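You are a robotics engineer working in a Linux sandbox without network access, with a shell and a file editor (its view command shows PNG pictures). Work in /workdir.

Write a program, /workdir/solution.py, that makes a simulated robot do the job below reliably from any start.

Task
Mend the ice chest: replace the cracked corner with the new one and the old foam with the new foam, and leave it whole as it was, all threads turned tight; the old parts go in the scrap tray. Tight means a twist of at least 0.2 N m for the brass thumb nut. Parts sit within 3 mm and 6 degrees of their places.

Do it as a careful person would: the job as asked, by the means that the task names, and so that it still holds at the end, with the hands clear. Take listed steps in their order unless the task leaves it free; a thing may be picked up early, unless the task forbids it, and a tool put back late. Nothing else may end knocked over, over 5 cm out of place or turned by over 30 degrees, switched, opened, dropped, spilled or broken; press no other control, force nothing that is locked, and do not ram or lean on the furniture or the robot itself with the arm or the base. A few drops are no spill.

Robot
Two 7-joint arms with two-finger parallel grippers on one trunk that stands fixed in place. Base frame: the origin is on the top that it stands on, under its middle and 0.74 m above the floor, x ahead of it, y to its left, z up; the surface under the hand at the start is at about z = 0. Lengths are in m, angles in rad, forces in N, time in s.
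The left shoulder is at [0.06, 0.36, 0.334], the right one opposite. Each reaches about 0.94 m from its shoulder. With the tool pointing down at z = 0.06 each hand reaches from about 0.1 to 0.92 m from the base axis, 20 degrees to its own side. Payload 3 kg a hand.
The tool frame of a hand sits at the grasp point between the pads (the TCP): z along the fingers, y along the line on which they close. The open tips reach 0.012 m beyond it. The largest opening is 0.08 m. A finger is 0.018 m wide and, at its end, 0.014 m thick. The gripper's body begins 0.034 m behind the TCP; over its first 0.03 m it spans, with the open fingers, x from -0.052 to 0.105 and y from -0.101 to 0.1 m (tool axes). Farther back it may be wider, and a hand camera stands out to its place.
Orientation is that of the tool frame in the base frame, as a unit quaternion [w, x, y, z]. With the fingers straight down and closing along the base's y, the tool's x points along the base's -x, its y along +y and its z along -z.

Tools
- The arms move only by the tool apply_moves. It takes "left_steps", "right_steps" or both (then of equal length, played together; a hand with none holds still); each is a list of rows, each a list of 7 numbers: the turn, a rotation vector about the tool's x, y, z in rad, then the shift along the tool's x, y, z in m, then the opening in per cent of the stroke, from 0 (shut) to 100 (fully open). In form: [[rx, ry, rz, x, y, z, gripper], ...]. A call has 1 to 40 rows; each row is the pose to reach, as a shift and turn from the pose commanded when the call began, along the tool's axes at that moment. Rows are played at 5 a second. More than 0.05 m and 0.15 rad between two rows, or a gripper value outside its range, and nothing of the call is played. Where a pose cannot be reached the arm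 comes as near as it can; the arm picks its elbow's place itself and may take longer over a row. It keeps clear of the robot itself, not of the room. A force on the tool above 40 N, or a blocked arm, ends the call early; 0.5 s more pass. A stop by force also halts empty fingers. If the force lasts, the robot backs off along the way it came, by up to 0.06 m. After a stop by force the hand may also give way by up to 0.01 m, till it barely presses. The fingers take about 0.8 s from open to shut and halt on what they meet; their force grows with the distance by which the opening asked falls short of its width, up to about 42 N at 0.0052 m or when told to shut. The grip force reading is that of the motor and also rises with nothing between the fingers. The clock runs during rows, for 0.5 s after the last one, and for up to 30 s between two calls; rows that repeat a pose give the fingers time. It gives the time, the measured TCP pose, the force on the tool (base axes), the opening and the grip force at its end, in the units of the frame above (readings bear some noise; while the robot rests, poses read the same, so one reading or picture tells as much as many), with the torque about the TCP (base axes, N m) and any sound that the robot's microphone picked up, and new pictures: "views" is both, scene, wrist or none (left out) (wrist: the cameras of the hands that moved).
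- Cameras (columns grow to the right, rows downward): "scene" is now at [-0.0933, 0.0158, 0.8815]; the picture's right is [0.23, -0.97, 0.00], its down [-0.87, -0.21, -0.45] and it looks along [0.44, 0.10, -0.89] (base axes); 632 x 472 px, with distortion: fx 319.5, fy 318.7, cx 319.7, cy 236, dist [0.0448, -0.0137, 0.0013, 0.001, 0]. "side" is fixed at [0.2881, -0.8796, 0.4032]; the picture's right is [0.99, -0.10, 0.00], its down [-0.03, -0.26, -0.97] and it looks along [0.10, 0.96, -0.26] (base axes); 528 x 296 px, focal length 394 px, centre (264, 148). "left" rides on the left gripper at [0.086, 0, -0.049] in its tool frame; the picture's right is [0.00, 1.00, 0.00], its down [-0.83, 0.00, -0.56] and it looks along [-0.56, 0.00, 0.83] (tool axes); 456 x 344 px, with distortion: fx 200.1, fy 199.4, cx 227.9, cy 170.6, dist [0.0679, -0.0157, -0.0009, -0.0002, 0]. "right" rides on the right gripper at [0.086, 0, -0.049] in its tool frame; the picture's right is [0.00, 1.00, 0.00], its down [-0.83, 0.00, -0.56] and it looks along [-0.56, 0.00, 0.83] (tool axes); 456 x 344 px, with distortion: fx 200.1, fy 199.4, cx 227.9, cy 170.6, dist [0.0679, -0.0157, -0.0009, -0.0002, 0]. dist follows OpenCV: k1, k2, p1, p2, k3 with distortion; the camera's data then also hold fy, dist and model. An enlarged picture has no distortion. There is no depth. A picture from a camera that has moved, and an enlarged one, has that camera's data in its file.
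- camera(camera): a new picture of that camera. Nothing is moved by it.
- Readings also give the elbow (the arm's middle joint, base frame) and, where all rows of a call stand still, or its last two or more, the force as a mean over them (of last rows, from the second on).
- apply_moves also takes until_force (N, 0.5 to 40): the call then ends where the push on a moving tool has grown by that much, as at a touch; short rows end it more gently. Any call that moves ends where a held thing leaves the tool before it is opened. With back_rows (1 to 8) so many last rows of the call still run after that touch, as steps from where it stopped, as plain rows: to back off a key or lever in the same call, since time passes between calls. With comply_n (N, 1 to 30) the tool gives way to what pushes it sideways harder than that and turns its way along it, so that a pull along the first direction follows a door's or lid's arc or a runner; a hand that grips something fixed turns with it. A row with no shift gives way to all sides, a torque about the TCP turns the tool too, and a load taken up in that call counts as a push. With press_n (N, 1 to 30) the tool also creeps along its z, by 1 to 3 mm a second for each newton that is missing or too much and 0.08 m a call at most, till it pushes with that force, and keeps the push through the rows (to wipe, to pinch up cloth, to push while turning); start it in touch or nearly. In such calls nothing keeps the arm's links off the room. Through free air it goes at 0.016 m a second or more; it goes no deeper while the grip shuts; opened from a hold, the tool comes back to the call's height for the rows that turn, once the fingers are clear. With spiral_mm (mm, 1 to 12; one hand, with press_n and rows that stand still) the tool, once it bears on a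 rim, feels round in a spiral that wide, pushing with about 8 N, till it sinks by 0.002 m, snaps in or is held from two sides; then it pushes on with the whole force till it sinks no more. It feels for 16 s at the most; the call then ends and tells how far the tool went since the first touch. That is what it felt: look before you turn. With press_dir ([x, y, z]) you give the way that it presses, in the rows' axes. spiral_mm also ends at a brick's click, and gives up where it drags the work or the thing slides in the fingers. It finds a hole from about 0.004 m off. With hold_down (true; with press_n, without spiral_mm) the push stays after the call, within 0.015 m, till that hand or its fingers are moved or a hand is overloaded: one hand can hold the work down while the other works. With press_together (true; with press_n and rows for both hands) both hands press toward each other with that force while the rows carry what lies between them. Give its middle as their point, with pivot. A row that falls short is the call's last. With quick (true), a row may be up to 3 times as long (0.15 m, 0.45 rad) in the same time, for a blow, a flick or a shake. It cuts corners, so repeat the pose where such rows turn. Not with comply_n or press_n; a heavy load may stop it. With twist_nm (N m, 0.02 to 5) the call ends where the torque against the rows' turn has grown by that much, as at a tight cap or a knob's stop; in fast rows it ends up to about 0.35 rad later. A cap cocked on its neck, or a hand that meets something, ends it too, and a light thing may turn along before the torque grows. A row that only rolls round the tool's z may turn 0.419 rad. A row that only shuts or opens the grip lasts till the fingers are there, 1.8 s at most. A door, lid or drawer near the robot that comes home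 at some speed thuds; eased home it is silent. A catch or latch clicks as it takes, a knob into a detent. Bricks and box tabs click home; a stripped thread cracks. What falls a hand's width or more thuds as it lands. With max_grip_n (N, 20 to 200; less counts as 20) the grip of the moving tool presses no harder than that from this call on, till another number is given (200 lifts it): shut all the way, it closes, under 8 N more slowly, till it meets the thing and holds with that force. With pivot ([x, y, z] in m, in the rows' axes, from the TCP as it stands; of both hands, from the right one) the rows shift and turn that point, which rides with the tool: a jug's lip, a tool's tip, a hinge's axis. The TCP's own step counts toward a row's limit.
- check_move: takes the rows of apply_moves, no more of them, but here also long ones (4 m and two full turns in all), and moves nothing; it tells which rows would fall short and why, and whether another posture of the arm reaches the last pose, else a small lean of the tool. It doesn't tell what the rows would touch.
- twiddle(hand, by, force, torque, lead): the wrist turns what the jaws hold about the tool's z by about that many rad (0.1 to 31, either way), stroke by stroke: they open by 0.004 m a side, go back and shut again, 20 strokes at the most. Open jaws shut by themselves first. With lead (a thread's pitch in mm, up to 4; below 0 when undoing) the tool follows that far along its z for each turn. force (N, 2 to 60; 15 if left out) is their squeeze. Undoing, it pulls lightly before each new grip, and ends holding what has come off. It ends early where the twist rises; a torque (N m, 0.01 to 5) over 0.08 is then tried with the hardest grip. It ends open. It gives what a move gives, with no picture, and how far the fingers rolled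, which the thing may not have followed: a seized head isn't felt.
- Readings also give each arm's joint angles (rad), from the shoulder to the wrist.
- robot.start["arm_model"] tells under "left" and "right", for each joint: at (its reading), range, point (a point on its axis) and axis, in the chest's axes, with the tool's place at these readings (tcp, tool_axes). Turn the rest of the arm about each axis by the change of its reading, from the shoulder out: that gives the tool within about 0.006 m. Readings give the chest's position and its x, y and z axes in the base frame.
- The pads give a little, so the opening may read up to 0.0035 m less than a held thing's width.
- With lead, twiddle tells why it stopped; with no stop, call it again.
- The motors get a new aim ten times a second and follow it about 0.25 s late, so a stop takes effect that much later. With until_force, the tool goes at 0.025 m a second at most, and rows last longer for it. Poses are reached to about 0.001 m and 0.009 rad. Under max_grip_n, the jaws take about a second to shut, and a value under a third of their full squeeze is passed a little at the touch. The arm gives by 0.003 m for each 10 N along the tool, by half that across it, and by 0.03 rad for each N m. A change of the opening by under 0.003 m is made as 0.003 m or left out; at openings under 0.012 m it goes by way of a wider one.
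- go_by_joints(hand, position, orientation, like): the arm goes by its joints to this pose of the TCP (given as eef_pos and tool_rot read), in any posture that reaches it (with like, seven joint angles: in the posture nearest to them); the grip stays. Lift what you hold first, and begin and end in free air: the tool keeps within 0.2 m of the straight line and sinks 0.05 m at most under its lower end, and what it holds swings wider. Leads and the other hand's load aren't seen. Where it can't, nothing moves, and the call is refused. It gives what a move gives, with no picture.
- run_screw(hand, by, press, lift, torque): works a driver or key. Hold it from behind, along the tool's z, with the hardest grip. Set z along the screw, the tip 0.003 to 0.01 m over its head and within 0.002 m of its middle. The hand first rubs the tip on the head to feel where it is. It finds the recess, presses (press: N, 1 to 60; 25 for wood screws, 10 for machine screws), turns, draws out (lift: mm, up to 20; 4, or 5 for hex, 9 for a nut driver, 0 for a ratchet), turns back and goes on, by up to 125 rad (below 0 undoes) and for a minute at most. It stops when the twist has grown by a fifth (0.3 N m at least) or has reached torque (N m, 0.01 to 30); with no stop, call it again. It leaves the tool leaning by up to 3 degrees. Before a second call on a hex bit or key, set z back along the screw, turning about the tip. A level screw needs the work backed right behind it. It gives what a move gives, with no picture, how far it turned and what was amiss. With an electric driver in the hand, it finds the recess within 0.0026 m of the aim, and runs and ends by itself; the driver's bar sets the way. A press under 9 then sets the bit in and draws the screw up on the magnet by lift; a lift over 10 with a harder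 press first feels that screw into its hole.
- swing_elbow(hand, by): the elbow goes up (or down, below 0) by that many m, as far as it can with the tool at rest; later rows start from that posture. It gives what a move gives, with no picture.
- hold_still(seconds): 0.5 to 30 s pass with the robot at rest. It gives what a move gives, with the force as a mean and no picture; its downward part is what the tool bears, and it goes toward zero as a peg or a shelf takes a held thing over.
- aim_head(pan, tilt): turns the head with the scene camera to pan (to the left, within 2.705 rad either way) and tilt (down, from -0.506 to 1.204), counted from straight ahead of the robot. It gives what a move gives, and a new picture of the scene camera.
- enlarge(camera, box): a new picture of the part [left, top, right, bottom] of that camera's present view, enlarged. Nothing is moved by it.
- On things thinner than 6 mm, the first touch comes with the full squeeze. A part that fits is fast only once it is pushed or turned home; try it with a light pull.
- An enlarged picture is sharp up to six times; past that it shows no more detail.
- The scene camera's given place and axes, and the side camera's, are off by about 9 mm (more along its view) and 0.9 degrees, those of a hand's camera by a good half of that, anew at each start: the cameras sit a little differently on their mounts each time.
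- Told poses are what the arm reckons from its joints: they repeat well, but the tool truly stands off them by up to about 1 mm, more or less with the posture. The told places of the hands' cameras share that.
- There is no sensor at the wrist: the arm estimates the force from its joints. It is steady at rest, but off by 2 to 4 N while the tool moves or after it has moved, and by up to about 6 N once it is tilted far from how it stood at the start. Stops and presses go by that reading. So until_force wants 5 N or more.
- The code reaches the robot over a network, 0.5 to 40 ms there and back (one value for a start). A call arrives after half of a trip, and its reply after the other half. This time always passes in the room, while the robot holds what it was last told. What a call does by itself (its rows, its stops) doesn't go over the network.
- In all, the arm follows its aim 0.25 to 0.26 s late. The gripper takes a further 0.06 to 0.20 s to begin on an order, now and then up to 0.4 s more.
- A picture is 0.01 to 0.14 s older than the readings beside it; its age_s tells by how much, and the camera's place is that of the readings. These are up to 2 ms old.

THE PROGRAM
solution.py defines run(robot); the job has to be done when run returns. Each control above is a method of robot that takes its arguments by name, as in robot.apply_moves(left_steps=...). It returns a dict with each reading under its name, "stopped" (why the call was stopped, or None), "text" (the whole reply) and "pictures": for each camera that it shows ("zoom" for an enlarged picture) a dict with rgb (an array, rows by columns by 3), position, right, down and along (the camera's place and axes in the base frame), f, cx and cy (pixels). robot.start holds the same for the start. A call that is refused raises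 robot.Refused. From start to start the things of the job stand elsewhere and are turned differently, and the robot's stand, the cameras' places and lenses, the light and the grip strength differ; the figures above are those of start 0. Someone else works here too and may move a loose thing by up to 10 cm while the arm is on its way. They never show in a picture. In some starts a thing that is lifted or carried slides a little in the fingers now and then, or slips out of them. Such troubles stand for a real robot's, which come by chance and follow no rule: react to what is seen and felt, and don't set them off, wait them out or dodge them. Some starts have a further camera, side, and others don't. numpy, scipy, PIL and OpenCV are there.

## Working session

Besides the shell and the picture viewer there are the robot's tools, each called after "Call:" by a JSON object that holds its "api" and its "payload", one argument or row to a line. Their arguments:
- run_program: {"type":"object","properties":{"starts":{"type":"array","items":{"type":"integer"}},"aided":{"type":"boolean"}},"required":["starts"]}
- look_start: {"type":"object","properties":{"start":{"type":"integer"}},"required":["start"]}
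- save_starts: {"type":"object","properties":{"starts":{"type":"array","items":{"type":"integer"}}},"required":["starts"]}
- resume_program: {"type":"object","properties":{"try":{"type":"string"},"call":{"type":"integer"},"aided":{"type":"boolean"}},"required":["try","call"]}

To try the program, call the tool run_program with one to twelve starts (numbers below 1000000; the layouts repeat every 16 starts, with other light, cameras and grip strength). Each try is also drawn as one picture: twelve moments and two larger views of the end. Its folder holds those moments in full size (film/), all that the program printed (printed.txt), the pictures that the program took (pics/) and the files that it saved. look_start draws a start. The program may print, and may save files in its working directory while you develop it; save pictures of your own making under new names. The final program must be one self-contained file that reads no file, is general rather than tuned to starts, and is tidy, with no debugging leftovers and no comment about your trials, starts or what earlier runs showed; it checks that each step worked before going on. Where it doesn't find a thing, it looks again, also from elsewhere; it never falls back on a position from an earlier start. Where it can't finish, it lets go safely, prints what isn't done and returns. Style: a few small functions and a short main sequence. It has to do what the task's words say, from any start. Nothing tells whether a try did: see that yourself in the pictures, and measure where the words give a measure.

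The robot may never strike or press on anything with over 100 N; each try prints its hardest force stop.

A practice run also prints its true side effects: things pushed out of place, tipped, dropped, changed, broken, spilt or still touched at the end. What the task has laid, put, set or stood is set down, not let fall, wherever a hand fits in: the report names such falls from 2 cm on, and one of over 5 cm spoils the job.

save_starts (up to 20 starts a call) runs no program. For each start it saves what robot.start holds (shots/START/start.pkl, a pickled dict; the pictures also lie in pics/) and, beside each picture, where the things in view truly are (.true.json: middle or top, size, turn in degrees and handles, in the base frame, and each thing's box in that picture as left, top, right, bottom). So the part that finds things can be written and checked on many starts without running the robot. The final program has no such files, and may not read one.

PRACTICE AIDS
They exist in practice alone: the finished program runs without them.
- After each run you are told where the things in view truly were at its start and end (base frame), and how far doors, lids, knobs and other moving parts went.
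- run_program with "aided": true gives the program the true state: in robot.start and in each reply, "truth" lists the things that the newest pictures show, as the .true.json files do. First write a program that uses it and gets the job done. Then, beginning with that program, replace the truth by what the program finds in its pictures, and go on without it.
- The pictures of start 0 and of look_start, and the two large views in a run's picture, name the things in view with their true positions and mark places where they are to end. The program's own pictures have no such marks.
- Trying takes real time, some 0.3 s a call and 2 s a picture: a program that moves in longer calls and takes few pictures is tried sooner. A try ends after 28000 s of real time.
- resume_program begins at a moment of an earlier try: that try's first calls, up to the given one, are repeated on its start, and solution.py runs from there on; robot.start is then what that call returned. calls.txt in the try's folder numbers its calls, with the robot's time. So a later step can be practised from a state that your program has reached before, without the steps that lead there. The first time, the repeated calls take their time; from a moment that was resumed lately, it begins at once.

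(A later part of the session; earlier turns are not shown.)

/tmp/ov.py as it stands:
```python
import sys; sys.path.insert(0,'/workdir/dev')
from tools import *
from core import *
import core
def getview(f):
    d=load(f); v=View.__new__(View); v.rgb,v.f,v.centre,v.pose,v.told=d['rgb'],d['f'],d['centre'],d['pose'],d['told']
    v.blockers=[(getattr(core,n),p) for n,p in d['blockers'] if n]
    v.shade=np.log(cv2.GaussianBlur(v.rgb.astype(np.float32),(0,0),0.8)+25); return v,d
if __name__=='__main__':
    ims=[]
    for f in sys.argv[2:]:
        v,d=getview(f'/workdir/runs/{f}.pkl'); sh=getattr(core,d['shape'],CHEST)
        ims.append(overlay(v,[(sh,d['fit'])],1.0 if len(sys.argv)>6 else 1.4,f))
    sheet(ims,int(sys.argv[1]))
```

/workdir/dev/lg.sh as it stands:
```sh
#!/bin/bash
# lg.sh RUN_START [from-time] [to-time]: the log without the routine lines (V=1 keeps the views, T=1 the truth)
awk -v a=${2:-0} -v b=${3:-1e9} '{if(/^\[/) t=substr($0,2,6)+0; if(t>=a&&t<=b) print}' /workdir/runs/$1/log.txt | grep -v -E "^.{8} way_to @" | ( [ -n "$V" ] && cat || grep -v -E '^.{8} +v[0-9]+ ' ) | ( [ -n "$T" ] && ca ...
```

```bash
cd /workdir; V=1 T=1 dev/lg.sh 018_start331 610 1280 | grep -v "check " | grep -v "truth \(ice\|cracked\|brass\|new\|corner\|scrap\|chest\|old\)" | grep -v "plan -> none" | awk '{ if ($0 ~ / v[0-9]+ /) { if ($0 ~ /BAR cr 0\.[5-9]/) print } else print }' | cut -c1-130 | head -90
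```

```text
[ 613.0] truth clamp bar 0.3 0.224 0.157 -137.0 0
[ 615.4] DROP clamp bar step 2 row 12/16 at (283.2,218.4,191.0) y39.0 l0.0 width 0.0
[ 615.4] find !!!! clamp bar [0.2829 0.2185 0.1917]
[ 615.4] v64 BAR cr 0.57 sh 0.57 len 0.190 tint 0.42 (344.1,214.0,179.5) y80.6 l145.3
[ 615.4] v64 BAR cr 0.59 sh 0.59 len 0.196 tint 0.46 (338.9,212.6,180.9) y134.8 l157.9
[ 615.4] spot -> False clamp bar right None cpu35
[ 653.4] v72 BAR cr 0.53 sh 0.67 len 0.105 tint 0.37 (258.3,114.9,152.0) y-51.2 l0.0
[ 653.4] v72 BAR cr 0.69 sh 0.70 len 0.134 tint 0.37 (257.1,114.2,154.6) y-50.8 l7.4
[ 653.4] v75 BAR cr 0.66 sh 0.66 len 0.151 tint 0.27 (262.8,121.8,149.4) y127.8 l79.5
[ 653.4] v76 BAR cr 0.62 sh 0.66 len 0.128 tint 0.92 (310.3,234.7,158.0) y42.5 l2.2
[ 653.4] v73 BAR cr 0.94 sh 0.94 len 0.313 tint 0.70 (370.9,104.4,180.5) y160.1 l51.3
[ 653.4] spot -> True clamp bar right (359.9,106.5,192.0) y160.1 l51.3 cpu17
[ 678.7] v82 BAR cr 0.59 sh 0.90 len 0.203 tint 0.08 (374.9,99.2,192.2) y-118.8 l84.7
[ 678.7] v82 BAR cr 0.71 sh 0.84 len 0.201 tint 0.10 (391.0,92.3,224.0) y172.2 l119.1
[ 678.7] examine -> False clamp bar None cpu22
[ 702.7] v84 BAR cr 0.66 sh 0.66 len 0.278 tint 0.80 (299.2,223.1,152.0) y42.6 l0.0
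[ 702.7] v86 BAR cr 0.58 sh 0.58 len 0.153 tint 0.76 (6.8,-287.1,0.0) y10.6 l0.0
[ 702.7] v89 BAR cr 0.54 sh 0.54 len 0.147 tint 0.18 (271.5,112.6,155.5) y-45.0 l19.6
[ 702.7] v90 BAR cr 0.55 sh 0.55 len 0.136 tint 0.16 (270.5,110.9,153.3) y-45.8 l18.9
[ 702.7] v85 BAR cr 0.68 sh 0.68 len 0.166 tint 0.21 (333.4,278.9,197.9) y-49.2 l60.0
[ 702.7] v86 BAR cr 0.68 sh 0.68 len 0.145 tint 0.92 (-15.4,-297.5,7.9) y180.0 l56.0
[ 702.7] spot -> True clamp bar right (334.2,278.1,200.0) y-49.2 l60.0 cpu34
[ 744.8] v93 BAR cr 0.76 sh 0.76 len 0.230 tint 0.51 (363.1,299.1,216.6) y142.8 l62.1
[ 744.8] examine -> False clamp bar None cpu20
[ 777.7] v98 BAR cr 0.61 sh 0.61 len 0.143 tint 0.63 (261.8,-440.8,21.3) y-176.8 l11.8
[ 777.7] spot -> False clamp bar head None cpu38
[ 829.5] v106 BAR cr 0.55 sh 0.58 len 0.128 tint 0.48 (373.1,268.3,159.8) y-45.4 l90.0
[ 829.5] v110 BAR cr 0.51 sh 0.54 len 0.126 tint 0.82 (291.7,214.3,156.1) y-137.9 l2.9
[ 829.5] v110 BAR cr 0.62 sh 0.62 len 0.152 tint 0.82 (292.3,216.8,153.0) y40.0 l6.4
[ 829.5] v106 BAR cr 0.61 sh 0.61 len 0.231 tint 0.24 (384.1,270.4,209.8) y53.3 l97.0
[ 829.5] spot -> False clamp bar right None cpu39
[ 871.5] v116 BAR cr 0.51 sh 0.51 len 0.163 tint 0.83 (21.7,280.0,0.0) y-11.9 l0.0
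[ 871.5] v120 BAR cr 0.75 sh 0.76 len 0.132 tint 0.66 (299.6,222.8,152.0) y-137.3 l0.0
[ 871.5] v121 BAR cr 0.71 sh 0.75 len 0.127 tint 0.65 (299.6,222.8,152.0) y-137.3 l0.0
[ 871.5] v116 BAR cr 0.91 sh 0.91 len 0.234 tint 0.69 (72.0,273.0,49.9) y82.1 l85.9
[ 871.5] spot -> True clamp bar right (72.0,273.0,49.9) y82.1 l85.9 cpu19
[ 871.5] examine -> True clamp bar (72.0,273.0,49.9) y82.1 l85.9 
[ 871.5] take_stock 
[ 903.0] take_stock -> done 
[ 903.0] put -> None (72.0,273.0,49.9) y82.1 l85.9 cpu226
[ 912.9] truth lid liner 0.355 -0.498 0.016 0.0 0
[ 915.6] plan -> right RELAY src (204.5,238.2,173.0) y129.0 l0.0 roll 0.1 dst (260.0,261.2,173.0) y129.0 l0.0 seat (378.6,216.3,0.
[ 928.1] truth clamp bar 0.353 0.246 0.157 -138.0 0
[ 929.7] truth clamp bar 0.354 0.246 0.157 -138.0 0
[ 931.0] slide_chest -> asked [55.4328 22.961 0. ] went [53.6763 20.3084 0. ] 
[ 931.0] find !!!! clamp bar [0.0753 0.276 0.0502]
[ 931.0] v131 BAR cr 0.54 sh 0.63 len 0.115 tint 0.78 (-18.0,288.2,0.0) y168.8 l0.0
[ 931.0] v132 BAR cr 0.50 sh 0.61 len 0.110 tint 0.78 (9.8,282.6,0.0) y-11.6 l0.0
[ 931.0] v132 BAR cr 0.53 sh 0.63 len 0.113 tint 0.79 (7.6,283.4,-1.7) y-11.4 l3.7
[ 931.0] v132 BAR cr 0.66 sh 0.66 len 0.147 tint 0.87 (39.4,272.4,63.2) y174.1 l103.6
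[ 931.0] v133 BAR cr 0.66 sh 0.66 len 0.150 tint 0.84 (37.2,273.0,61.3) y174.1 l103.2
[ 931.0] v133 BAR cr 0.68 sh 0.68 len 0.159 tint 0.83 (40.9,272.3,61.4) y-6.5 l100.3
[ 931.0] spot -> False clamp bar right None cpu46
[ 984.8] v144 BAR cr 0.63 sh 0.63 len 0.178 tint 0.63 (263.1,-441.0,21.0) y-174.7 l13.2
[ 984.8] v146 BAR cr 0.51 sh 0.70 len 0.099 tint 0.20 (267.6,299.1,170.3) y44.0 l88.3
[ 984.8] v143 BAR cr 0.58 sh 0.61 len 0.127 tint 0.74 (448.4,-424.2,58.5) y-127.1 l119.3
[ 984.8] spot -> False clamp bar head None cpu50
[1038.8] v151 BAR cr 0.53 sh 0.53 len 0.170 tint 0.81 (22.0,280.6,0.0) y168.8 l0.0
[1038.8] v152 BAR cr 0.65 sh 0.65 len 0.150 tint 0.24 (-7.9,279.2,-1.8) y168.8 l73.4
[1038.8] v152 BAR cr 0.67 sh 0.79 len 0.114 tint 0.52 (49.6,261.5,24.7) y-126.8 l122.0
[1038.8] v153 BAR cr 0.91 sh 0.94 len 0.130 tint 0.33 (-0.9,-35.6,55.7) y-129.0 l82.7
[1038.8] spot -> True clamp bar right (-0.9,-35.6,55.7) y-129.0 l82.7 cpu55
[1086.6] v159 BAR cr 0.82 sh 0.92 len 0.119 tint 0.26 (-14.1,-36.6,54.0) y66.6 l100.4
[1086.6] v159 BAR cr 0.84 sh 0.92 len 0.123 tint 0.26 (-14.0,-36.6,54.0) y67.0 l100.4
[1086.6] v160 BAR cr 0.63 sh 0.83 len 0.127 tint 0.10 (-19.9,-39.2,54.9) y126.4 l99.8
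[1086.6] examine -> False clamp bar None cpu29
[1119.4] v163 BAR cr 0.58 sh 0.63 len 0.125 tint 0.65 (23.6,278.8,5.3) y168.9 l24.4
[1119.4] v170 BAR cr 0.69 sh 0.69 len 0.152 tint 0.14 (436.3,85.1,149.0) y-137.8 l70.0
[1119.4] v163 BAR cr 0.67 sh 0.67 len 0.149 tint 0.71 (24.5,268.3,27.4) y-79.3 l151.0
[1119.4] spot -> True clamp bar right (27.7,271.2,19.5) y-15.1 l29.0 cpu56
[1119.4] examine -> True clamp bar (27.7,271.2,19.5) y-15.1 l29.0 
[1119.4] slide_chest -> asked [0. 0. 0.] went [0. 0. 0.] 
[1119.4] find !!!! clamp bar [0.0261 0.2697 0.0234]
[1119.4] v174 BAR cr 0.54 sh 0.65 len 0.112 tint 0.73 (13.3,282.3,1.9) y-11.7 l24.6
[1119.4] v174 BAR cr 0.55 sh 0.65 len 0.114 tint 0.73 (13.8,282.0,2.4) y168.2 l24.5
[1119.4] v176 BAR cr 0.60 sh 0.79 len 0.102 tint 0.30 (434.9,93.5,150.3) y-144.8 l132.5
[1119.4] v177 BAR cr 0.75 sh 0.75 len 0.265 tint 0.76 (353.7,244.1,152.0) y-137.9 l0.0
[1119.4] v177 BAR cr 0.79 sh 0.79 len 0.282 tint 0.77 (356.9,235.8,160.2) y-133.4 l5.0
[1119.4] v174 BAR cr 0.59 sh 0.60 len 0.132 tint 0.90 (63.1,252.8,52.0) y-9.0 l83.1
[1119.4] v174 BAR cr 0.64 sh 0.64 len 0.139 tint 0.91 (78.2,243.5,65.1) y-9.9 l81.7
[1119.4] spot -> True clamp bar right (353.7,244.1,152.0) y-137.9 l0.0 cpu58
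[1215.2] v181 BAR cr 0.73 sh 0.73 len 0.215 tint 0.73 (352.7,245.2,152.0) y-137.7 l0.0
[1215.2] v181 BAR cr 0.81 sh 0.81 len 0.196 tint 0.85 (352.4,246.2,150.6) y-138.0 l0.8
[1215.2] v182 BAR cr 0.83 sh 0.83 len 0.216 tint 0.76 (352.4,246.2,150.6) y-138.0 l0.8
[1215.2] v182 BAR cr 0.93 sh 0.93 len 0.415 tint 0.87 (362.5,248.7,199.4) y95.9 l109.9
[1215.2] examine -> True clamp bar (353.6,245.9,152.4) y-138.0 l0.8 cpu30
[1215.2] plan -> right src (374.4,264.5,166.1) y42.0 l0.8 roll -1.2 dst (371.1,266.4,165.5) y38.1 l0.0 seat (-45.0,0.0,152.0) y-90
[1248.1] v184 BAR cr 0.87 sh 0.87 len 0.268 tint 0.86 (352.8,246.4,152.4) y-138.3 l0.8
[1253.4] take -> True width 0.015 at (374.1,264.6,166.0) y41.9 l0.8 
[1253.4] low_way -> 4 poses, top 0.191 
```

```bash
cd /workdir/runs; V=1 ../dev/lg.sh 018_start332 567 626 | grep " v[0-9]" | cut -c1-100 | head -40; python /tmp/ov.py 3 018_start332/v045 018_start332/v048 018_start332/v057 018_start332/v059 018_start331/v063 018_start331/v071 018_start331/v073 018_start331/v084 018_start331/v116
```

```text
[ 567.4] v43 WHOLE cr 0.87 sh 0.87 len 0.927 tint 0.34 (286.3,193.0,0.0) y-122.8 l0.0
[ 567.4] v43 WHOLE cr 0.88 sh 0.88 len 0.935 tint 0.34 (286.9,192.6,0.3) y-122.9 l0.2
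[ 567.4] v44 BAR cr 0.12 sh 0.37 len 0.044 tint 0.42 (224.4,148.3,155.0) y-69.8 l0.0
[ 567.4] v44 BAR cr 0.21 sh 0.47 len 0.060 tint 0.41 (230.0,146.3,157.2) y-84.3 l8.2
[ 567.4] v45 BAR cr 0.12 sh 0.44 len 0.043 tint 0.11 (400.3,332.9,152.0) y58.4 l0.0
[ 567.4] v46 BAR cr 0.56 sh 0.56 len 0.189 tint 0.31 (185.0,185.3,152.0) y7.9 l0.0
[ 567.4] v47 BAR cr 0.00 sh 0.96 len 0.000 tint 0.48 (158.9,277.0,152.0) y-7.3 l0.0
[ 567.4] v47 BAR cr 0.01 sh 0.97 len 0.001 tint 0.50 (159.2,278.0,151.4) y172.1 l28.5
[ 567.4] v48 BAR cr 0.00 sh 0.91 len 0.000 tint 0.48 (203.4,271.6,152.0) y-5.8 l0.0
[ 567.4] v48 BAR cr 0.01 sh 0.96 len 0.002 tint 0.51 (203.3,271.6,152.1) y-6.0 l0.3
[ 567.4] v49 BAR cr 0.14 sh 0.46 len 0.045 tint 0.11 (400.2,333.0,152.0) y-121.0 l0.0
[ 567.4] v50 BAR cr 0.44 sh 0.46 len 0.129 tint 0.38 (273.3,281.8,152.0) y127.6 l0.0
[ 567.4] v50 BAR cr 0.51 sh 0.51 len 0.147 tint 0.37 (274.5,280.1,153.2) y127.8 l4.0
[ 567.4] v51 BAR cr 0.13 sh 0.28 len 0.061 tint 0.62 (223.1,140.9,152.0) y54.6 l0.0
[ 567.4] v51 BAR cr 0.14 sh 0.48 len 0.038 tint 0.33 (190.4,173.8,162.6) y-170.4 l89.7
[ 567.4] v52 BAR cr 0.35 sh 0.63 len 0.075 tint 0.58 (259.9,265.3,152.0) y148.6 l0.0
[ 567.4] v52 BAR cr 0.44 sh 0.72 len 0.082 tint 0.59 (263.3,263.7,153.3) y148.4 l4.0
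[ 567.4] v53 BAR cr 0.07 sh 0.40 len 0.062 tint 0.05 (380.1,345.7,152.0) y59.1 l0.0
[ 567.4] v47 BAR cr 0.47 sh 0.81 len 0.078 tint 0.86 (171.7,267.9,156.7) y-33.0 l47.7
[ 567.4] v47 BAR cr 0.49 sh 0.82 len 0.081 tint 0.87 (172.6,266.5,156.4) y-32.0 l46.3
[ 567.4] v48 BAR cr 0.42 sh 0.75 len 0.075 tint 0.52 (208.2,291.5,164.8) y-25.1 l54.4
[ 567.4] v48 BAR cr 0.80 sh 0.80 len 0.153 tint 0.52 (206.8,292.8,164.9) y-23.4 l57.6
[ 605.7] v54 BAR cr 0.11 sh 0.26 len 0.059 tint 0.17 (204.3,294.4,164.9) y-25.8 l57.6
[ 605.7] v55 BAR cr 0.02 sh 0.16 len 0.014 tint 0.22 (204.3,294.4,164.9) y-25.8 l57.6
[ 605.7] v55 BAR cr 0.19 sh 0.36 len 0.098 tint 0.09 (223.3,271.8,152.0) y56.0 l0.0
[ 605.7] v55 BAR cr 0.20 sh 0.36 len 0.100 tint 0.09 (223.4,271.9,152.0) y-124.0 l0.0
[ 605.7] v55 BAR cr 0.32 sh 0.70 len 0.133 tint 0.06 (219.5,303.8,202.8) y-82.4 l110.4
[ 625.6] v56 BAR cr 0.21 sh 0.30 len 0.095 tint 0.57 (221.9,143.4,155.0) y-78.2 l0.0
[ 625.6] v56 BAR cr 0.28 sh 0.32 len 0.117 tint 0.57 (223.1,144.7,156.4) y-83.2 l5.0
[ 625.6] v57 BAR cr 0.66 sh 0.66 len 0.258 tint 0.80 (312.5,233.5,152.0) y-31.7 l0.0
[ 625.6] v58 BAR cr 0.57 sh 0.57 len 0.150 tint 0.82 (19.3,-278.9,0.0) y10.1 l0.0
[ 625.6] v59 BAR cr 0.29 sh 0.60 len 0.066 tint 0.74 (160.8,271.5,159.8) y-9.5 l90.0
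[ 625.6] v59 BAR cr 0.33 sh 0.65 len 0.069 tint 0.79 (173.0,269.9,168.5) y-13.6 l93.9
[ 625.6] v59 BAR cr 0.37 sh 0.65 len 0.076 tint 0.79 (174.7,278.8,168.1) y174.1 l86.1
[ 625.6] v60 BAR cr 0.57 sh 0.63 len 0.123 tint 0.81 (27.4,282.9,0.0) y174.1 l0.0
[ 625.6] v60 BAR cr 0.62 sh 0.64 len 0.130 tint 0.81 (34.7,282.2,7.2) y174.1 l1.7
[ 625.6] v61 BAR cr 0.08 sh 0.53 len 0.132 tint 0.02 (353.9,118.3,152.0) y57.3 l0.0
[ 625.6] v62 BAR cr 0.38 sh 0.47 len 0.109 tint 0.13 (370.0,299.8,159.8) y-31.5 l90.0
[ 625.6] v63 BAR cr 0.21 sh 0.53 len 0.099 tint 0.06 (190.4,119.7,159.8) y-129.3 l90.0
[ 625.6] v64 BAR cr 0.34 sh 0.51 len 0.122 tint 0.09 (206.6,230.5,159.8) y57.8 l90.0
```

View /tmp/a.png

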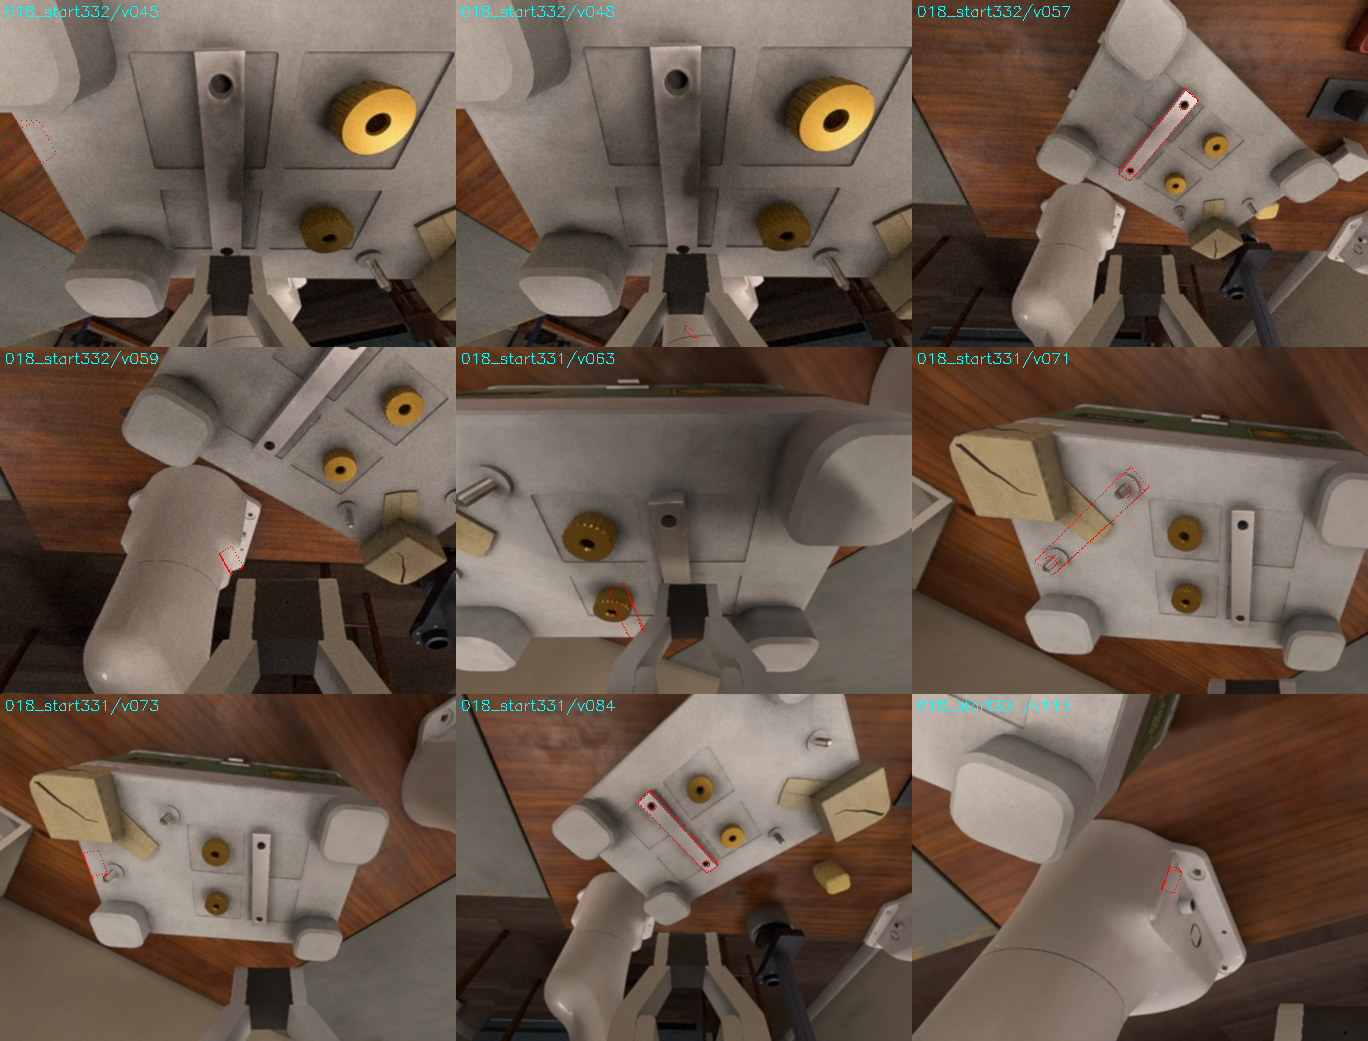

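```bash
cd /workdir; python dev/eps.py 018_start334 018_start335 2>&1 | cut -c1-330 | tail -32; dev/lg.sh 018_start325 310 800 | grep -v "check " | cut -c1-170 | head -30; ls dev
```

```text
  968 DROP w foam 2/26 put(532,113,20 l90) - Lr put(537,224,0 l0) R m x R put(233,64,117 l3) OK
1144 new corner: R m x R put(231,66,153 l0) OK
1217 clamp bar: R
  1232 DROP mp bar 8/12 put(285,109,154 l12) - - - - R~r put(535,201,1 l5) - - - - R~r n x R
  1476 DROP mp bar 4/26 put(534,199,1 l5) - Rr SLIDE [-53.4825 -22.7812   0.    ]  R put(221,71,156 l0) Rr SLIDE [ 3.2639  1.8987 -0.    ]  OK
1712 thumb nut: R m x R
  1744 DROP mb nut 1/9 put(269,140,152 l0) R put(206,100,177 l90) - - R~r put(527,158,6 l30) - - R~r m x R put(200,110,170 l0) OK
== 018_start335

367 thumb nut: R
  558 DROP mb nut 3/35 put(182,31,152 l0) R n x R
  586 DROP mb nut 3/12 put(183,44,152 l0) R put(188,94,152 l0) OK
633 ked corner: R
  646 DROP corner 6/29 put(171,-19,178 l0) R put(446,-231,28 l22) OK
700 old foam: R
  721 DROP d foam 5/33 put(157,-62,20 l90) - - - - - - - - - - - - Rr SLIDE [48.974  48.8622  0.    ]  ? R put(442,-295,24 l89) Rr SLIDE [-45.4271 -45.2519   0.    ]  OK
874 new foam: L n x - Lr
  936 DROP w foam 2/28 put(133,-132,0 l0) - Lr
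  988 DROP w foam 12/32 put(240,-94,20 l90) - - - - - - R~r put(478,132,21 l90) - Rr m x - Rr put(515,94,0 l0) R L! put(103,-10,116 l1) OK
1153 new corner: R
  1189 DROP corner 5/28 put(355,-20,24 l22) - Rr
  1240 DROP corner 3/22 put(301,-34,24 l22) - Rr put(406,103,25 l23) R put(101,-12,153 l0) OK
1379 clamp bar: R
  1392 DROP mp bar 8/12 put(150,55,152 l0) - - R~r
  1452 DROP mp bar 2/28 put(146,46,160 l90) - - R~r put(428,150,2 l10) - - - - R~r m x R put(135,26,157 l0) OK
1565 thumb nut: R
  1578 DROP mb nut 3/18 put(128,90,153 l1) R
  1632 DROP mb nut 4/15 put(120,80,152 l0) R put(103,56,170 l0) OK
1664 thumb nut: R
  1678 DROP mb nut 4/10 put(180,43,152 l0) R put(169,-3,165 l1)
1712 thumb nut: - - - - - - R~r
  1733 DROP mb nut 12/24 put(310,-6,0 l0) - - R~r put(408,2,0 l0) R put(168,-4,170 l0) OK
[ 314.3] #69 twiddle -31 it has come off its thread and is still held -9.076 4 [0.2948, 0.1521, 0.1904] [0.03, -0.22, 0.1] 0.024
[ 314.3] take -> True width 0.024 at (294.8,152.1,190.4) y-74.8 l0.4 
[ 314.3] low_way -> 33 poses, top 0.201 
[ 318.7] DROP thumb nut step 0 row 1/35 at (296.2,153.0,200.5) y-80.9 l0.4 width 0.0
[ 318.7] find !!!! thumb nut [0.2976 0.1541 0.2008]
[ 318.7] put -> None (295.1,151.8,170.0) y-115.0 l0.0 | chest: (44.6,-60.6,170.0) y-0.4 l0.0 
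[ 318.7] plan -> right src (295.1,151.8,184.5) y125.0 l0.0 roll 0.3 dst (339.4,175.1,166.5) y95.5 l0.0 seat (5.0,-30.0,152.0) y-30.0 l0.0 
[ 375.8] #83 twiddle -31 it turns too hard, or the strokes slip, at about 0.60 N m -3.072 6 [0.2951, 0.1516, 0.186] [0.01, 0.15, 0.07] 0.0369
[ 380.1] take -> False width 0.045 at (295.6,152.0,256.1) y122.5 l0.1 
[ 380.1] plan -> right src (294.3,152.3,184.5) y91.0 l0.0 roll -0.3 dst (339.4,174.3,166.5) y95.3 l0.0 seat (5.0,-30.0,152.0) y0.0 l0.0 
[ 457.4] #95 twiddle -31 None -5.672 8 [0.2945, 0.151, 0.1855] [0.2, 0.0, 0.17] 0.0375
[ 531.7] #97 twiddle -31 it turns too hard, or the strokes slip, at about 0.57 N m -8.604 9 [0.2952, 0.1512, 0.1883] [0.08, 0.05, -0.03] 0.0366
[ 537.4] take -> False width 0.0447 at (295.3,151.3,258.4) y91.0 l0.2 
[ 537.4] plan -> right src (294.1,152.1,184.5) y151.6 l0.0 roll 0.7 dst (339.5,174.4,166.5) y95.3 l0.0 seat (5.0,-30.0,152.0) y-60.0 l0.0 
[ 608.1] #109 twiddle -31 None -6.912 8 [0.2946, 0.1508, 0.1855] [-0.03, 0.1, -0.1] 0.0378
[ 673.0] #111 twiddle -31 None -6.912 8 [0.2952, 0.1504, 0.1869] [-0.12, -0.02, 0.02] 0.0378
[ 717.6] #113 twiddle -31 it turns too hard, or the strokes slip, at about 0.58 N m -2.339 6 [0.2946, 0.1507, 0.1871] [0.04, 0.1, -0.02] 0.0369
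[ 721.8] take -> False width 0.045 at (293.8,152.1,257.1) y155.1 l0.5 
[ 721.8] plan -> right src (294.3,150.7,184.5) y39.5 l0.0 roll -1.2 dst (339.0,173.9,166.5) y95.8 l0.0 seat (5.0,-30.0,152.0) y60.0 l0.0 
[ 774.8] #126 twiddle -31 it has come off its thread and is still held -8.57 6 [0.2946, 0.1503, 0.1899] [0.12, 0.11, -0.01] 0.0234
[ 774.8] take -> True width 0.0234 at (294.6,150.3,189.9) y-72.0 l0.3 
[ 774.8] low_way -> 33 poses, top 0.201 
[ 782.7] grip_seen -> width 0.0234 slid [-1.1 1. 0.2] turn [ 0.2 0.8 -0. ] 
[ 787.5] lower -> True off [-0.4043 -0.4885 0.4251] 
[ 790.1] put -> None (338.7,174.2,152.4) y-52.3 l0.4 | chest: (4.5,-29.6,152.4) y61.7 l0.4 
[ 790.1] slide_chest -> asked [-0. -0. -0.] went [0. 0. 0.] 
[ 790.1] STEP OK take the first nut off
[ 790.1] move ==== thumb nut from (325.4,68.9,164.0) y-114.0 l0.0 | chest: (106.1,1.1,164.0) y0.0 l0.0
[ 790.1] plan -> right src (325.4,68.9,178.5) y96.0 l0.0 roll -0.1 dst (392.9,149.5,166.5) y96.0 l0.0 seat (5.0,30.0,152.0) y0.0 l0.0 
core.py
debug.py
drops.py
ed.py
eps.py
explore8.py
flip.py
heads.py
lg.sh
lib.py
mk.sh
ortho.py
pl.py
resume.sh
tools.py
vbench.py
x_drops.py
x_foam.py
x_stow.py
x_torque.py
```

```bash
cd /workdir; V=1 T=1 dev/lg.sh 018_start325 1068 1300 | grep -v "check " | grep -v "truth \(ice\|clamp\|brass\|new\|corner\|scrap\|chest\|old\)" | awk '{ if ($0 ~ / v[0-9]+ /) { if ($0 ~ /cr 0\.[4-9]/) print } else print }' | cut -c1-120 | head -50
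```

```text
[1068.7] truth cracked corner 0.325 0.064 0.164 -104.0 30
[1071.6] DROP cracked corner step 3 row 4/19 at (314.5,61.1,231.2) y140.7 l0.8 width 0.0
[1071.6] find !!!! cracked corner [0.3295 0.0512 0.2321]
[1071.6] v65 WHOLE cr 0.75 sh 0.75 len 1.522 tint 0.63 (368.4,164.7,0.0) y-113.8 l0.0
[1071.6] v65 WHOLE cr 0.77 sh 0.77 len 1.539 tint 0.63 (368.6,164.7,0.3) y-113.9 l0.2
[1071.6] v68 CORNER cr 0.48 sh 0.48 len 0.202 tint 0.49 (336.1,45.0,176.5) y64.9 l90.0
[1071.6] v68 CORNER cr 0.54 sh 0.54 len 0.216 tint 0.46 (338.9,43.3,177.9) y60.6 l89.2
[1071.6] spot -> False cracked corner right None cpu32
[1106.2] v71 CORNER cr 0.58 sh 0.58 len 0.250 tint 0.47 (323.5,44.4,178.0) y-98.5 l0.0
[1106.2] v72 CORNER cr 0.50 sh 0.50 len 0.215 tint 0.49 (323.5,44.6,178.0) y-95.4 l0.0
[1106.2] v72 CORNER cr 0.53 sh 0.53 len 0.229 tint 0.51 (321.8,45.9,176.1) y-96.0 l5.0
[1106.2] v72 CORNER cr 0.59 sh 0.59 len 0.232 tint 0.73 (312.9,47.7,169.4) y-104.0 l9.5
[1106.2] v72 CORNER cr 0.68 sh 0.68 len 0.263 tint 0.70 (314.9,48.6,176.9) y-97.5 l44.9
[1106.2] spot -> True cracked corner right (314.9,48.6,176.9) y-97.5 l44.9 cpu30
[1143.1] v74 CORNER cr 0.54 sh 0.54 len 0.213 tint 0.69 (314.1,50.6,176.9) y-100.2 l44.9
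[1143.1] v74 CORNER cr 0.59 sh 0.59 len 0.235 tint 0.72 (313.7,50.8,175.9) y-100.5 l45.1
[1143.1] v74 CORNER cr 0.60 sh 0.60 len 0.286 tint 0.63 (324.1,45.9,186.6) y7.0 l85.6
[1143.1] v75 CORNER cr 0.42 sh 0.42 len 0.298 tint 0.37 (300.5,57.7,184.3) y61.2 l137.9
[1143.1] v75 CORNER cr 0.54 sh 0.54 len 0.236 tint 0.21 (308.3,43.5,187.3) y-153.3 l77.4
[1143.1] examine -> False cracked corner None cpu28
[1171.8] v77 CORNER cr 0.44 sh 0.50 len 0.302 tint 0.11 (352.5,13.7,173.5) y85.8 l97.5
[1171.8] v78 CORNER cr 0.42 sh 0.42 len 0.275 tint 0.29 (358.1,41.0,177.0) y0.0 l180.0
[1171.8] v78 CORNER cr 0.51 sh 0.51 len 0.294 tint 0.31 (361.8,42.6,170.1) y150.2 l177.5
[1171.8] v78 CORNER cr 0.54 sh 0.54 len 0.246 tint 0.20 (336.6,18.4,194.4) y-28.1 l133.1
[1171.8] spot -> False cracked corner right None cpu61
[1228.3] v82 CORNER cr 0.49 sh 0.49 len 0.210 tint 0.41 (335.2,33.5,195.3) y21.4 l90.3
[1228.3] v85 CORNER cr 0.41 sh 0.41 len 0.272 tint 0.24 (609.7,-534.2,25.0) y0.0 l180.0
[1228.3] v85 CORNER cr 0.43 sh 0.43 len 0.289 tint 0.23 (610.4,-534.3,24.0) y98.8 l176.4
[1228.3] v85 CORNER cr 0.45 sh 0.45 len 0.209 tint 0.25 (598.4,-523.8,39.0) y90.3 l0.0
[1228.3] v85 CORNER cr 0.50 sh 0.50 len 0.231 tint 0.24 (587.7,-514.9,50.7) y91.5 l4.1
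[1228.3] v82 CORNER cr 0.68 sh 0.68 len 0.268 tint 0.86 (296.6,49.2,188.1) y-101.2 l36.9
[1228.3] v82 CORNER cr 0.83 sh 0.83 len 0.351 tint 0.88 (299.5,50.1,181.9) y-100.9 l30.1
[1228.3] v83 CORNER cr 0.44 sh 0.44 len 0.204 tint 0.23 (-62.7,-79.8,28.4) y111.7 l56.0
[1228.3] v83 CORNER cr 0.47 sh 0.47 len 0.227 tint 0.21 (-62.2,-79.0,32.6) y112.1 l54.6
[1228.3] v84 CORNER cr 0.40 sh 0.44 len 0.270 tint 0.11 (-32.4,41.6,49.8) y-166.8 l99.7
[1228.3] spot -> True cracked corner head (299.5,50.1,181.9) y-100.9 l30.1 cpu72
```

```bash
cd /workdir; V=1 dev/lg.sh 018_start325 1229 1400 | grep -v "check " | awk '{ if ($0 ~ / v[0-9]+ /) { if ($0 ~ /cr 0\.[3-9]/) print } else print }' | cut -c1-120 | head -24; cd runs; python /tmp/ov.py 3 018_start325/v068 018_start325/v072 018_start325/v074 018_start325/v082 018_start325/v087 018_start325/v088; cat ../dev/vbench.py
```

```text
[1302.2] v89 CORNER cr 0.37 sh 0.37 len 0.260 tint 0.70 (319.4,56.4,176.5) y168.5 l90.0
[1302.2] v89 CORNER cr 0.38 sh 0.38 len 0.272 tint 0.73 (317.9,54.3,176.5) y172.0 l90.0
[1302.2] v89 CORNER cr 0.41 sh 0.41 len 0.288 tint 0.70 (318.4,53.9,179.3) y168.4 l92.0
[1302.2] v90 CORNER cr 0.39 sh 0.39 len 0.206 tint 0.28 (278.3,76.4,177.0) y0.0 l180.0
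[1302.2] v90 CORNER cr 0.42 sh 0.42 len 0.217 tint 0.28 (278.2,76.5,175.6) y-64.8 l176.9
[1302.2] v90 CORNER cr 0.43 sh 0.43 len 0.235 tint 0.33 (362.4,50.0,175.2) y-140.6 l176.6
[1302.2] v89 CORNER cr 0.61 sh 0.61 len 0.270 tint 0.69 (317.5,37.4,200.0) y-98.1 l152.4
[1302.2] v90 CORNER cr 0.45 sh 0.45 len 0.292 tint 0.30 (347.9,49.4,182.6) y-135.3 l151.3
[1302.2] v90 CORNER cr 0.46 sh 0.46 len 0.300 tint 0.30 (349.7,48.4,180.1) y-140.0 l152.5
[1302.2] examine -> False cracked corner None cpu39
[1338.0] v92 CORNER cr 0.60 sh 0.89 len 0.200 tint 0.08 (331.0,-89.4,39.0) y-91.1 l0.0
[1338.0] v92 CORNER cr 0.61 sh 0.89 len 0.238 tint 0.08 (330.4,-91.5,43.4) y-90.9 l0.4
[1338.0] v93 CORNER cr 0.40 sh 0.45 len 0.221 tint 0.11 (285.8,17.2,184.7) y166.4 l90.0
[1338.0] v93 CORNER cr 0.50 sh 0.50 len 0.246 tint 0.12 (285.9,19.3,183.5) y167.6 l92.5
[1338.0] spot -> False cracked corner right None cpu24
[1364.5] v95 CORNER cr 0.57 sh 0.57 len 0.244 tint 0.15 (547.8,88.9,24.5) y87.8 l90.0
[1364.5] v95 CORNER cr 0.65 sh 0.65 len 0.263 tint 0.22 (549.5,89.9,29.3) y85.6 l85.3
[1364.5] v96 CORNER cr 0.37 sh 0.42 len 0.179 tint 0.32 (334.9,78.5,176.5) y148.7 l90.0
[1364.5] v96 CORNER cr 0.62 sh 0.62 len 0.207 tint 0.42 (328.5,40.6,187.6) y-65.9 l132.4
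[1364.5] v96 CORNER cr 0.67 sh 0.67 len 0.227 tint 0.47 (322.6,44.7,181.2) y-71.5 l129.0
[1364.5] v97 CORNER cr 0.43 sh 0.43 len 0.224 tint 0.23 (405.1,35.9,182.0) y-46.0 l78.4
[1364.5] v98 CORNER cr 0.30 sh 0.53 len 0.268 tint 0.07 (443.2,6.4,47.3) y17.6 l93.0
[1364.5] spot -> False cracked corner right None cpu68
# label every saved (view, fit) by the truth at that time
import sys,re,os,collections; sys.path.insert(0,'/tmp'); from ov import *
NAMES={'NUT':['brass thumb nut'],'BAR':['clamp bar'],'FOAM':['old foam','new foam'],'CORNER':['cracked corner','new corner']}
def labelled(run):
    L=open(f'{run}/log.txt').read().split('\n'); truth=collections.defaultdict(list); views={}
    for i,l in enumerate(L):
        m=re.match(r'\[\s*([\d.]+)\]\s+truth (.*?) (-?[\d.]+) (-?[\d.]+) (-?[\d.]+) (-?[\d.]+) (\d+)$',l)
        if m: truth[m[2]].append((float(m[1]),np.array([float(m[k]) for k in (3,4,5)]),float(m[6]),float(m[7])))
        m=re.match(r'\[\s*([\d.]+)\]\s+v(\d+) (\w+) cr (\S+)',l)
        if m: views[int(m[2])]=(float(m[1]),m[3],float(m[4]))
    for n,(t,shape,cr) in views.items():
        if shape not in NAMES or cr<0.4: continue
        v,d=getview(f'{run}/v{n:03d}.pkl'); mid=carry(d['fit'],getattr(core,shape).middle); cands=[]
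        for name in NAMES[shape]:
            past=[x for x in truth[name] if x[0]<=t+0.01]
            cands+=past[-1:] if shape!='NUT' else past
        if not cands: continue
        b=min(cands,key=lambda x:np.linalg.norm(x[1]-mid))
        yield dict(id=f'{os.path.basename(run)}/v{n:03d}',t=t,shape=shape,cr=cr,err=mid-b[1],truth=b,head=v.eye[2]>0.7)
if __name__=='__main__':
    R=[r for run in sorted(glob.glob('/workdir/runs/01[35]_*')) for r in labelled(run)]
    pickle.dump(R,open('/tmp/w/labels.pkl','wb')); print(len(R))
    for s in NAMES:
        e=np.array([np.linalg.norm(r['err']) for r in R if r['shape']==s]); print(s,np.histogram(e,[0,.002,.004,.008,.015,.03,9])[0])
```

View /tmp/a.png

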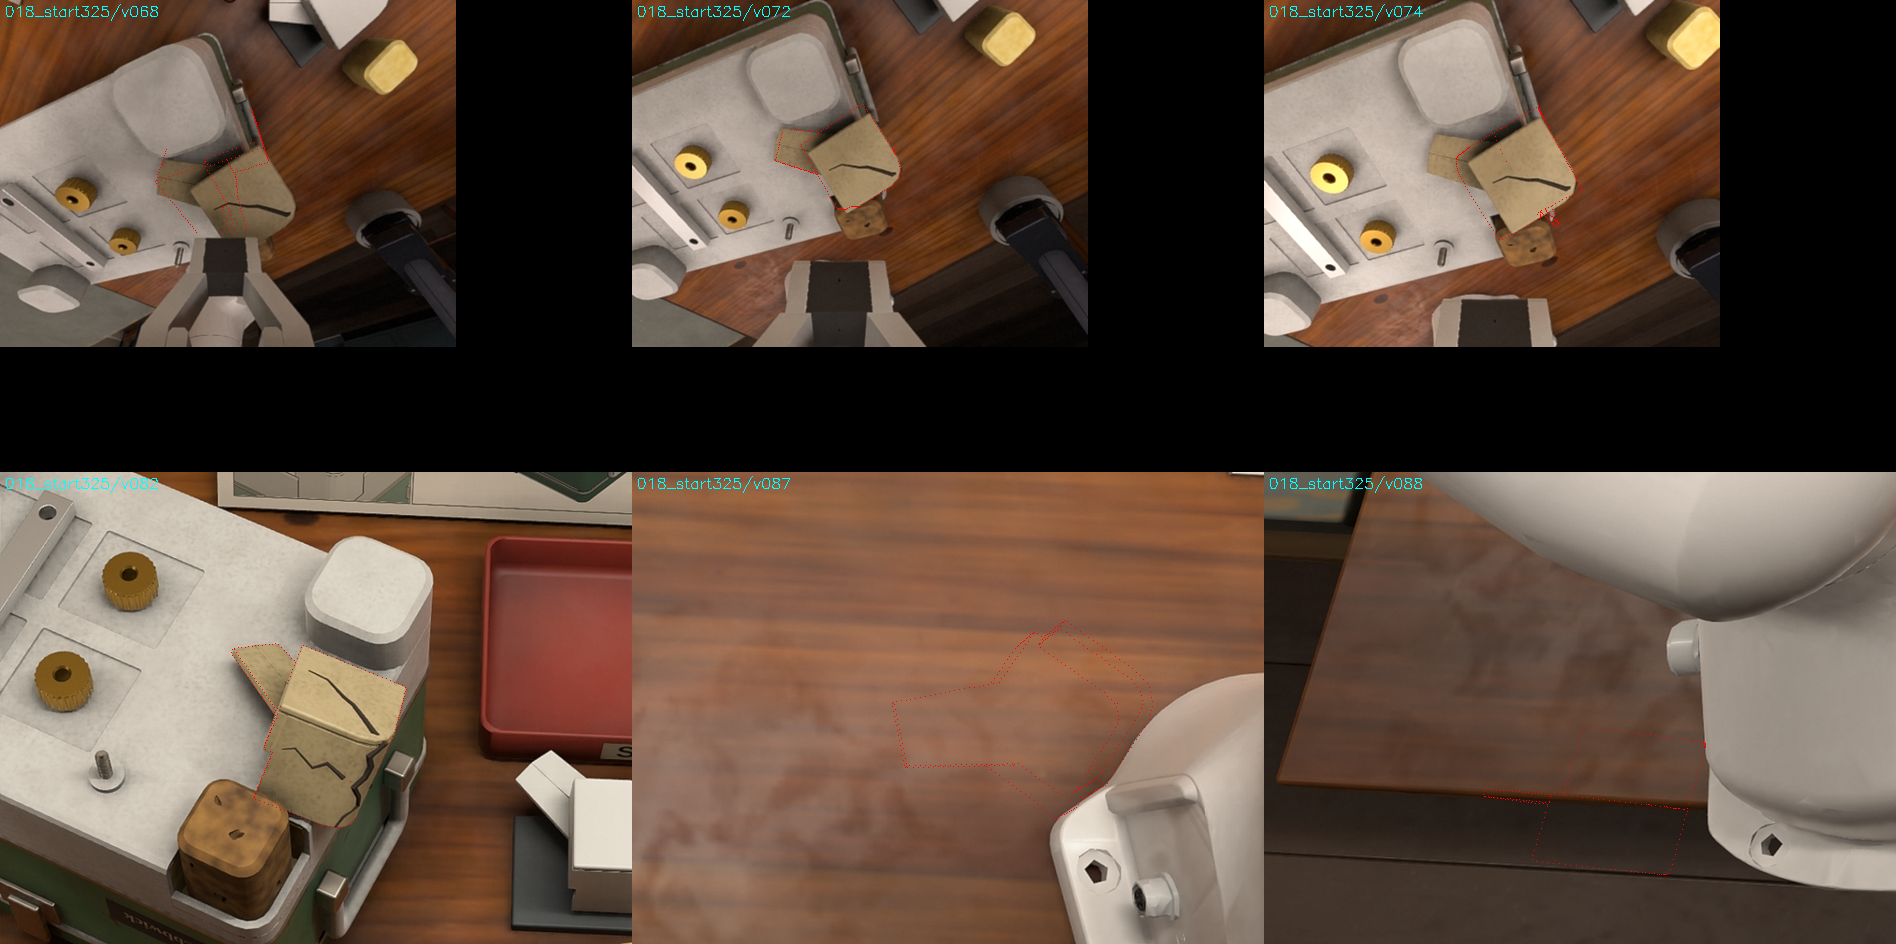

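```bash
cd /workdir; cat /tmp/ov.py; cat dev/tools.py | head -30; ls runs | sed 's/_.*//' | uniq -c; grep -c DROP runs/01[3-8]*/log.txt | awk -F: '{s[substr($1,6,3)]+=$2} END{for(k in s) print k, s[k]}'; du -sh runs; df -h /workdir | tail -1
```

```text
import sys; sys.path.insert(0,'/workdir/dev')
from tools import *
from core import *
import core
def getview(f):
    d=load(f); v=View.__new__(View); v.rgb,v.f,v.centre,v.pose,v.told=d['rgb'],d['f'],d['centre'],d['pose'],d['told']
    v.blockers=[(getattr(core,n),p) for n,p in d['blockers'] if n]
    v.shade=np.log(cv2.GaussianBlur(v.rgb.astype(np.float32),(0,0),0.8)+25); return v,d
if __name__=='__main__':
    ims=[]
    for f in sys.argv[2:]:
        v,d=getview(f'/workdir/runs/{f}.pkl'); sh=getattr(core,d['shape'],CHEST)
        ims.append(overlay(v,[(sh,d['fit'])],1.0 if len(sys.argv)>6 else 1.4,f))
    sheet(ims,int(sys.argv[1]))
import pickle, json, glob, numpy as np, cv2, time
from PIL import Image
np.set_printoptions(precision=4, suppress=True, linewidth=200)
def load(f): return pickle.load(open(f,'rb'))
def loadpic(base):
    p=json.load(open(base+'.json')); p={k:(np.array(v) if isinstance(v,list) else v) for k,v in p.items()}
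    p['rgb']=np.array(Image.open(base+'.png').convert('RGB')); return p
def overlay(view, items, scale=1.5, text=''):
    im=cv2.resize(view.rgb,None,fx=scale,fy=scale,interpolation=cv2.INTER_CUBIC)
    for k,(shape,pose) in enumerate(items):
        pts=shape.outline(pose,view)[0]
        for u,v in (view.pixels(pts@pose[:3,:3].T+pose[:3,3])+0.5)*scale-0.5:
            cv2.circle(im,(int(round(u)),int(round(v))),1 if scale>1.2 else 0,[(255,0,0),(0,0,255),(0,255,0)][k%3],-1)
    if text: cv2.putText(im,text,(4,16),0,0.5,(0,255,255),1)
    return im
def sheet(ims, cols, out='/tmp/a.png', scale=1):
    h=max(i.shape[0] for i in ims); w=max(i.shape[1] for i in ims); rows=(len(ims)+cols-1)//cols
    W=np.zeros((h*rows,w*cols,3),np.uint8)
    for j,i in enumerate(ims): W[(j//cols)*h:(j//cols)*h+i.shape[0],(j%cols)*w:(j%cols)*w+i.shape[1]]=i
    if scale!=1: W=cv2.resize(W,None,fx=scale,fy=scale,interpolation=cv2.INTER_AREA)
    Image.fromarray(W).save(out)
def fmt(T):
    return f"{T[:3,3]} yaw={np.degrees(np.arctan2(T[1,0]-T[0,1],T[0,0]+T[1,1])):.2f} tilt={np.degrees(np.arccos(np.clip(T[2,2],-1,1))):.1f}"
      1 002
      1 003
      1 004
      2 005
     12 007
      6 008
      4 009
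      4 010
      6 011
      1 012
     12 013
      1 014
     12 015
     12 016
     12 017
     12 018
013 0
014 0
015 85
016 106
017 0
018 88
11G	runs
/dev/vda        252G   13G   69G  16% /
```

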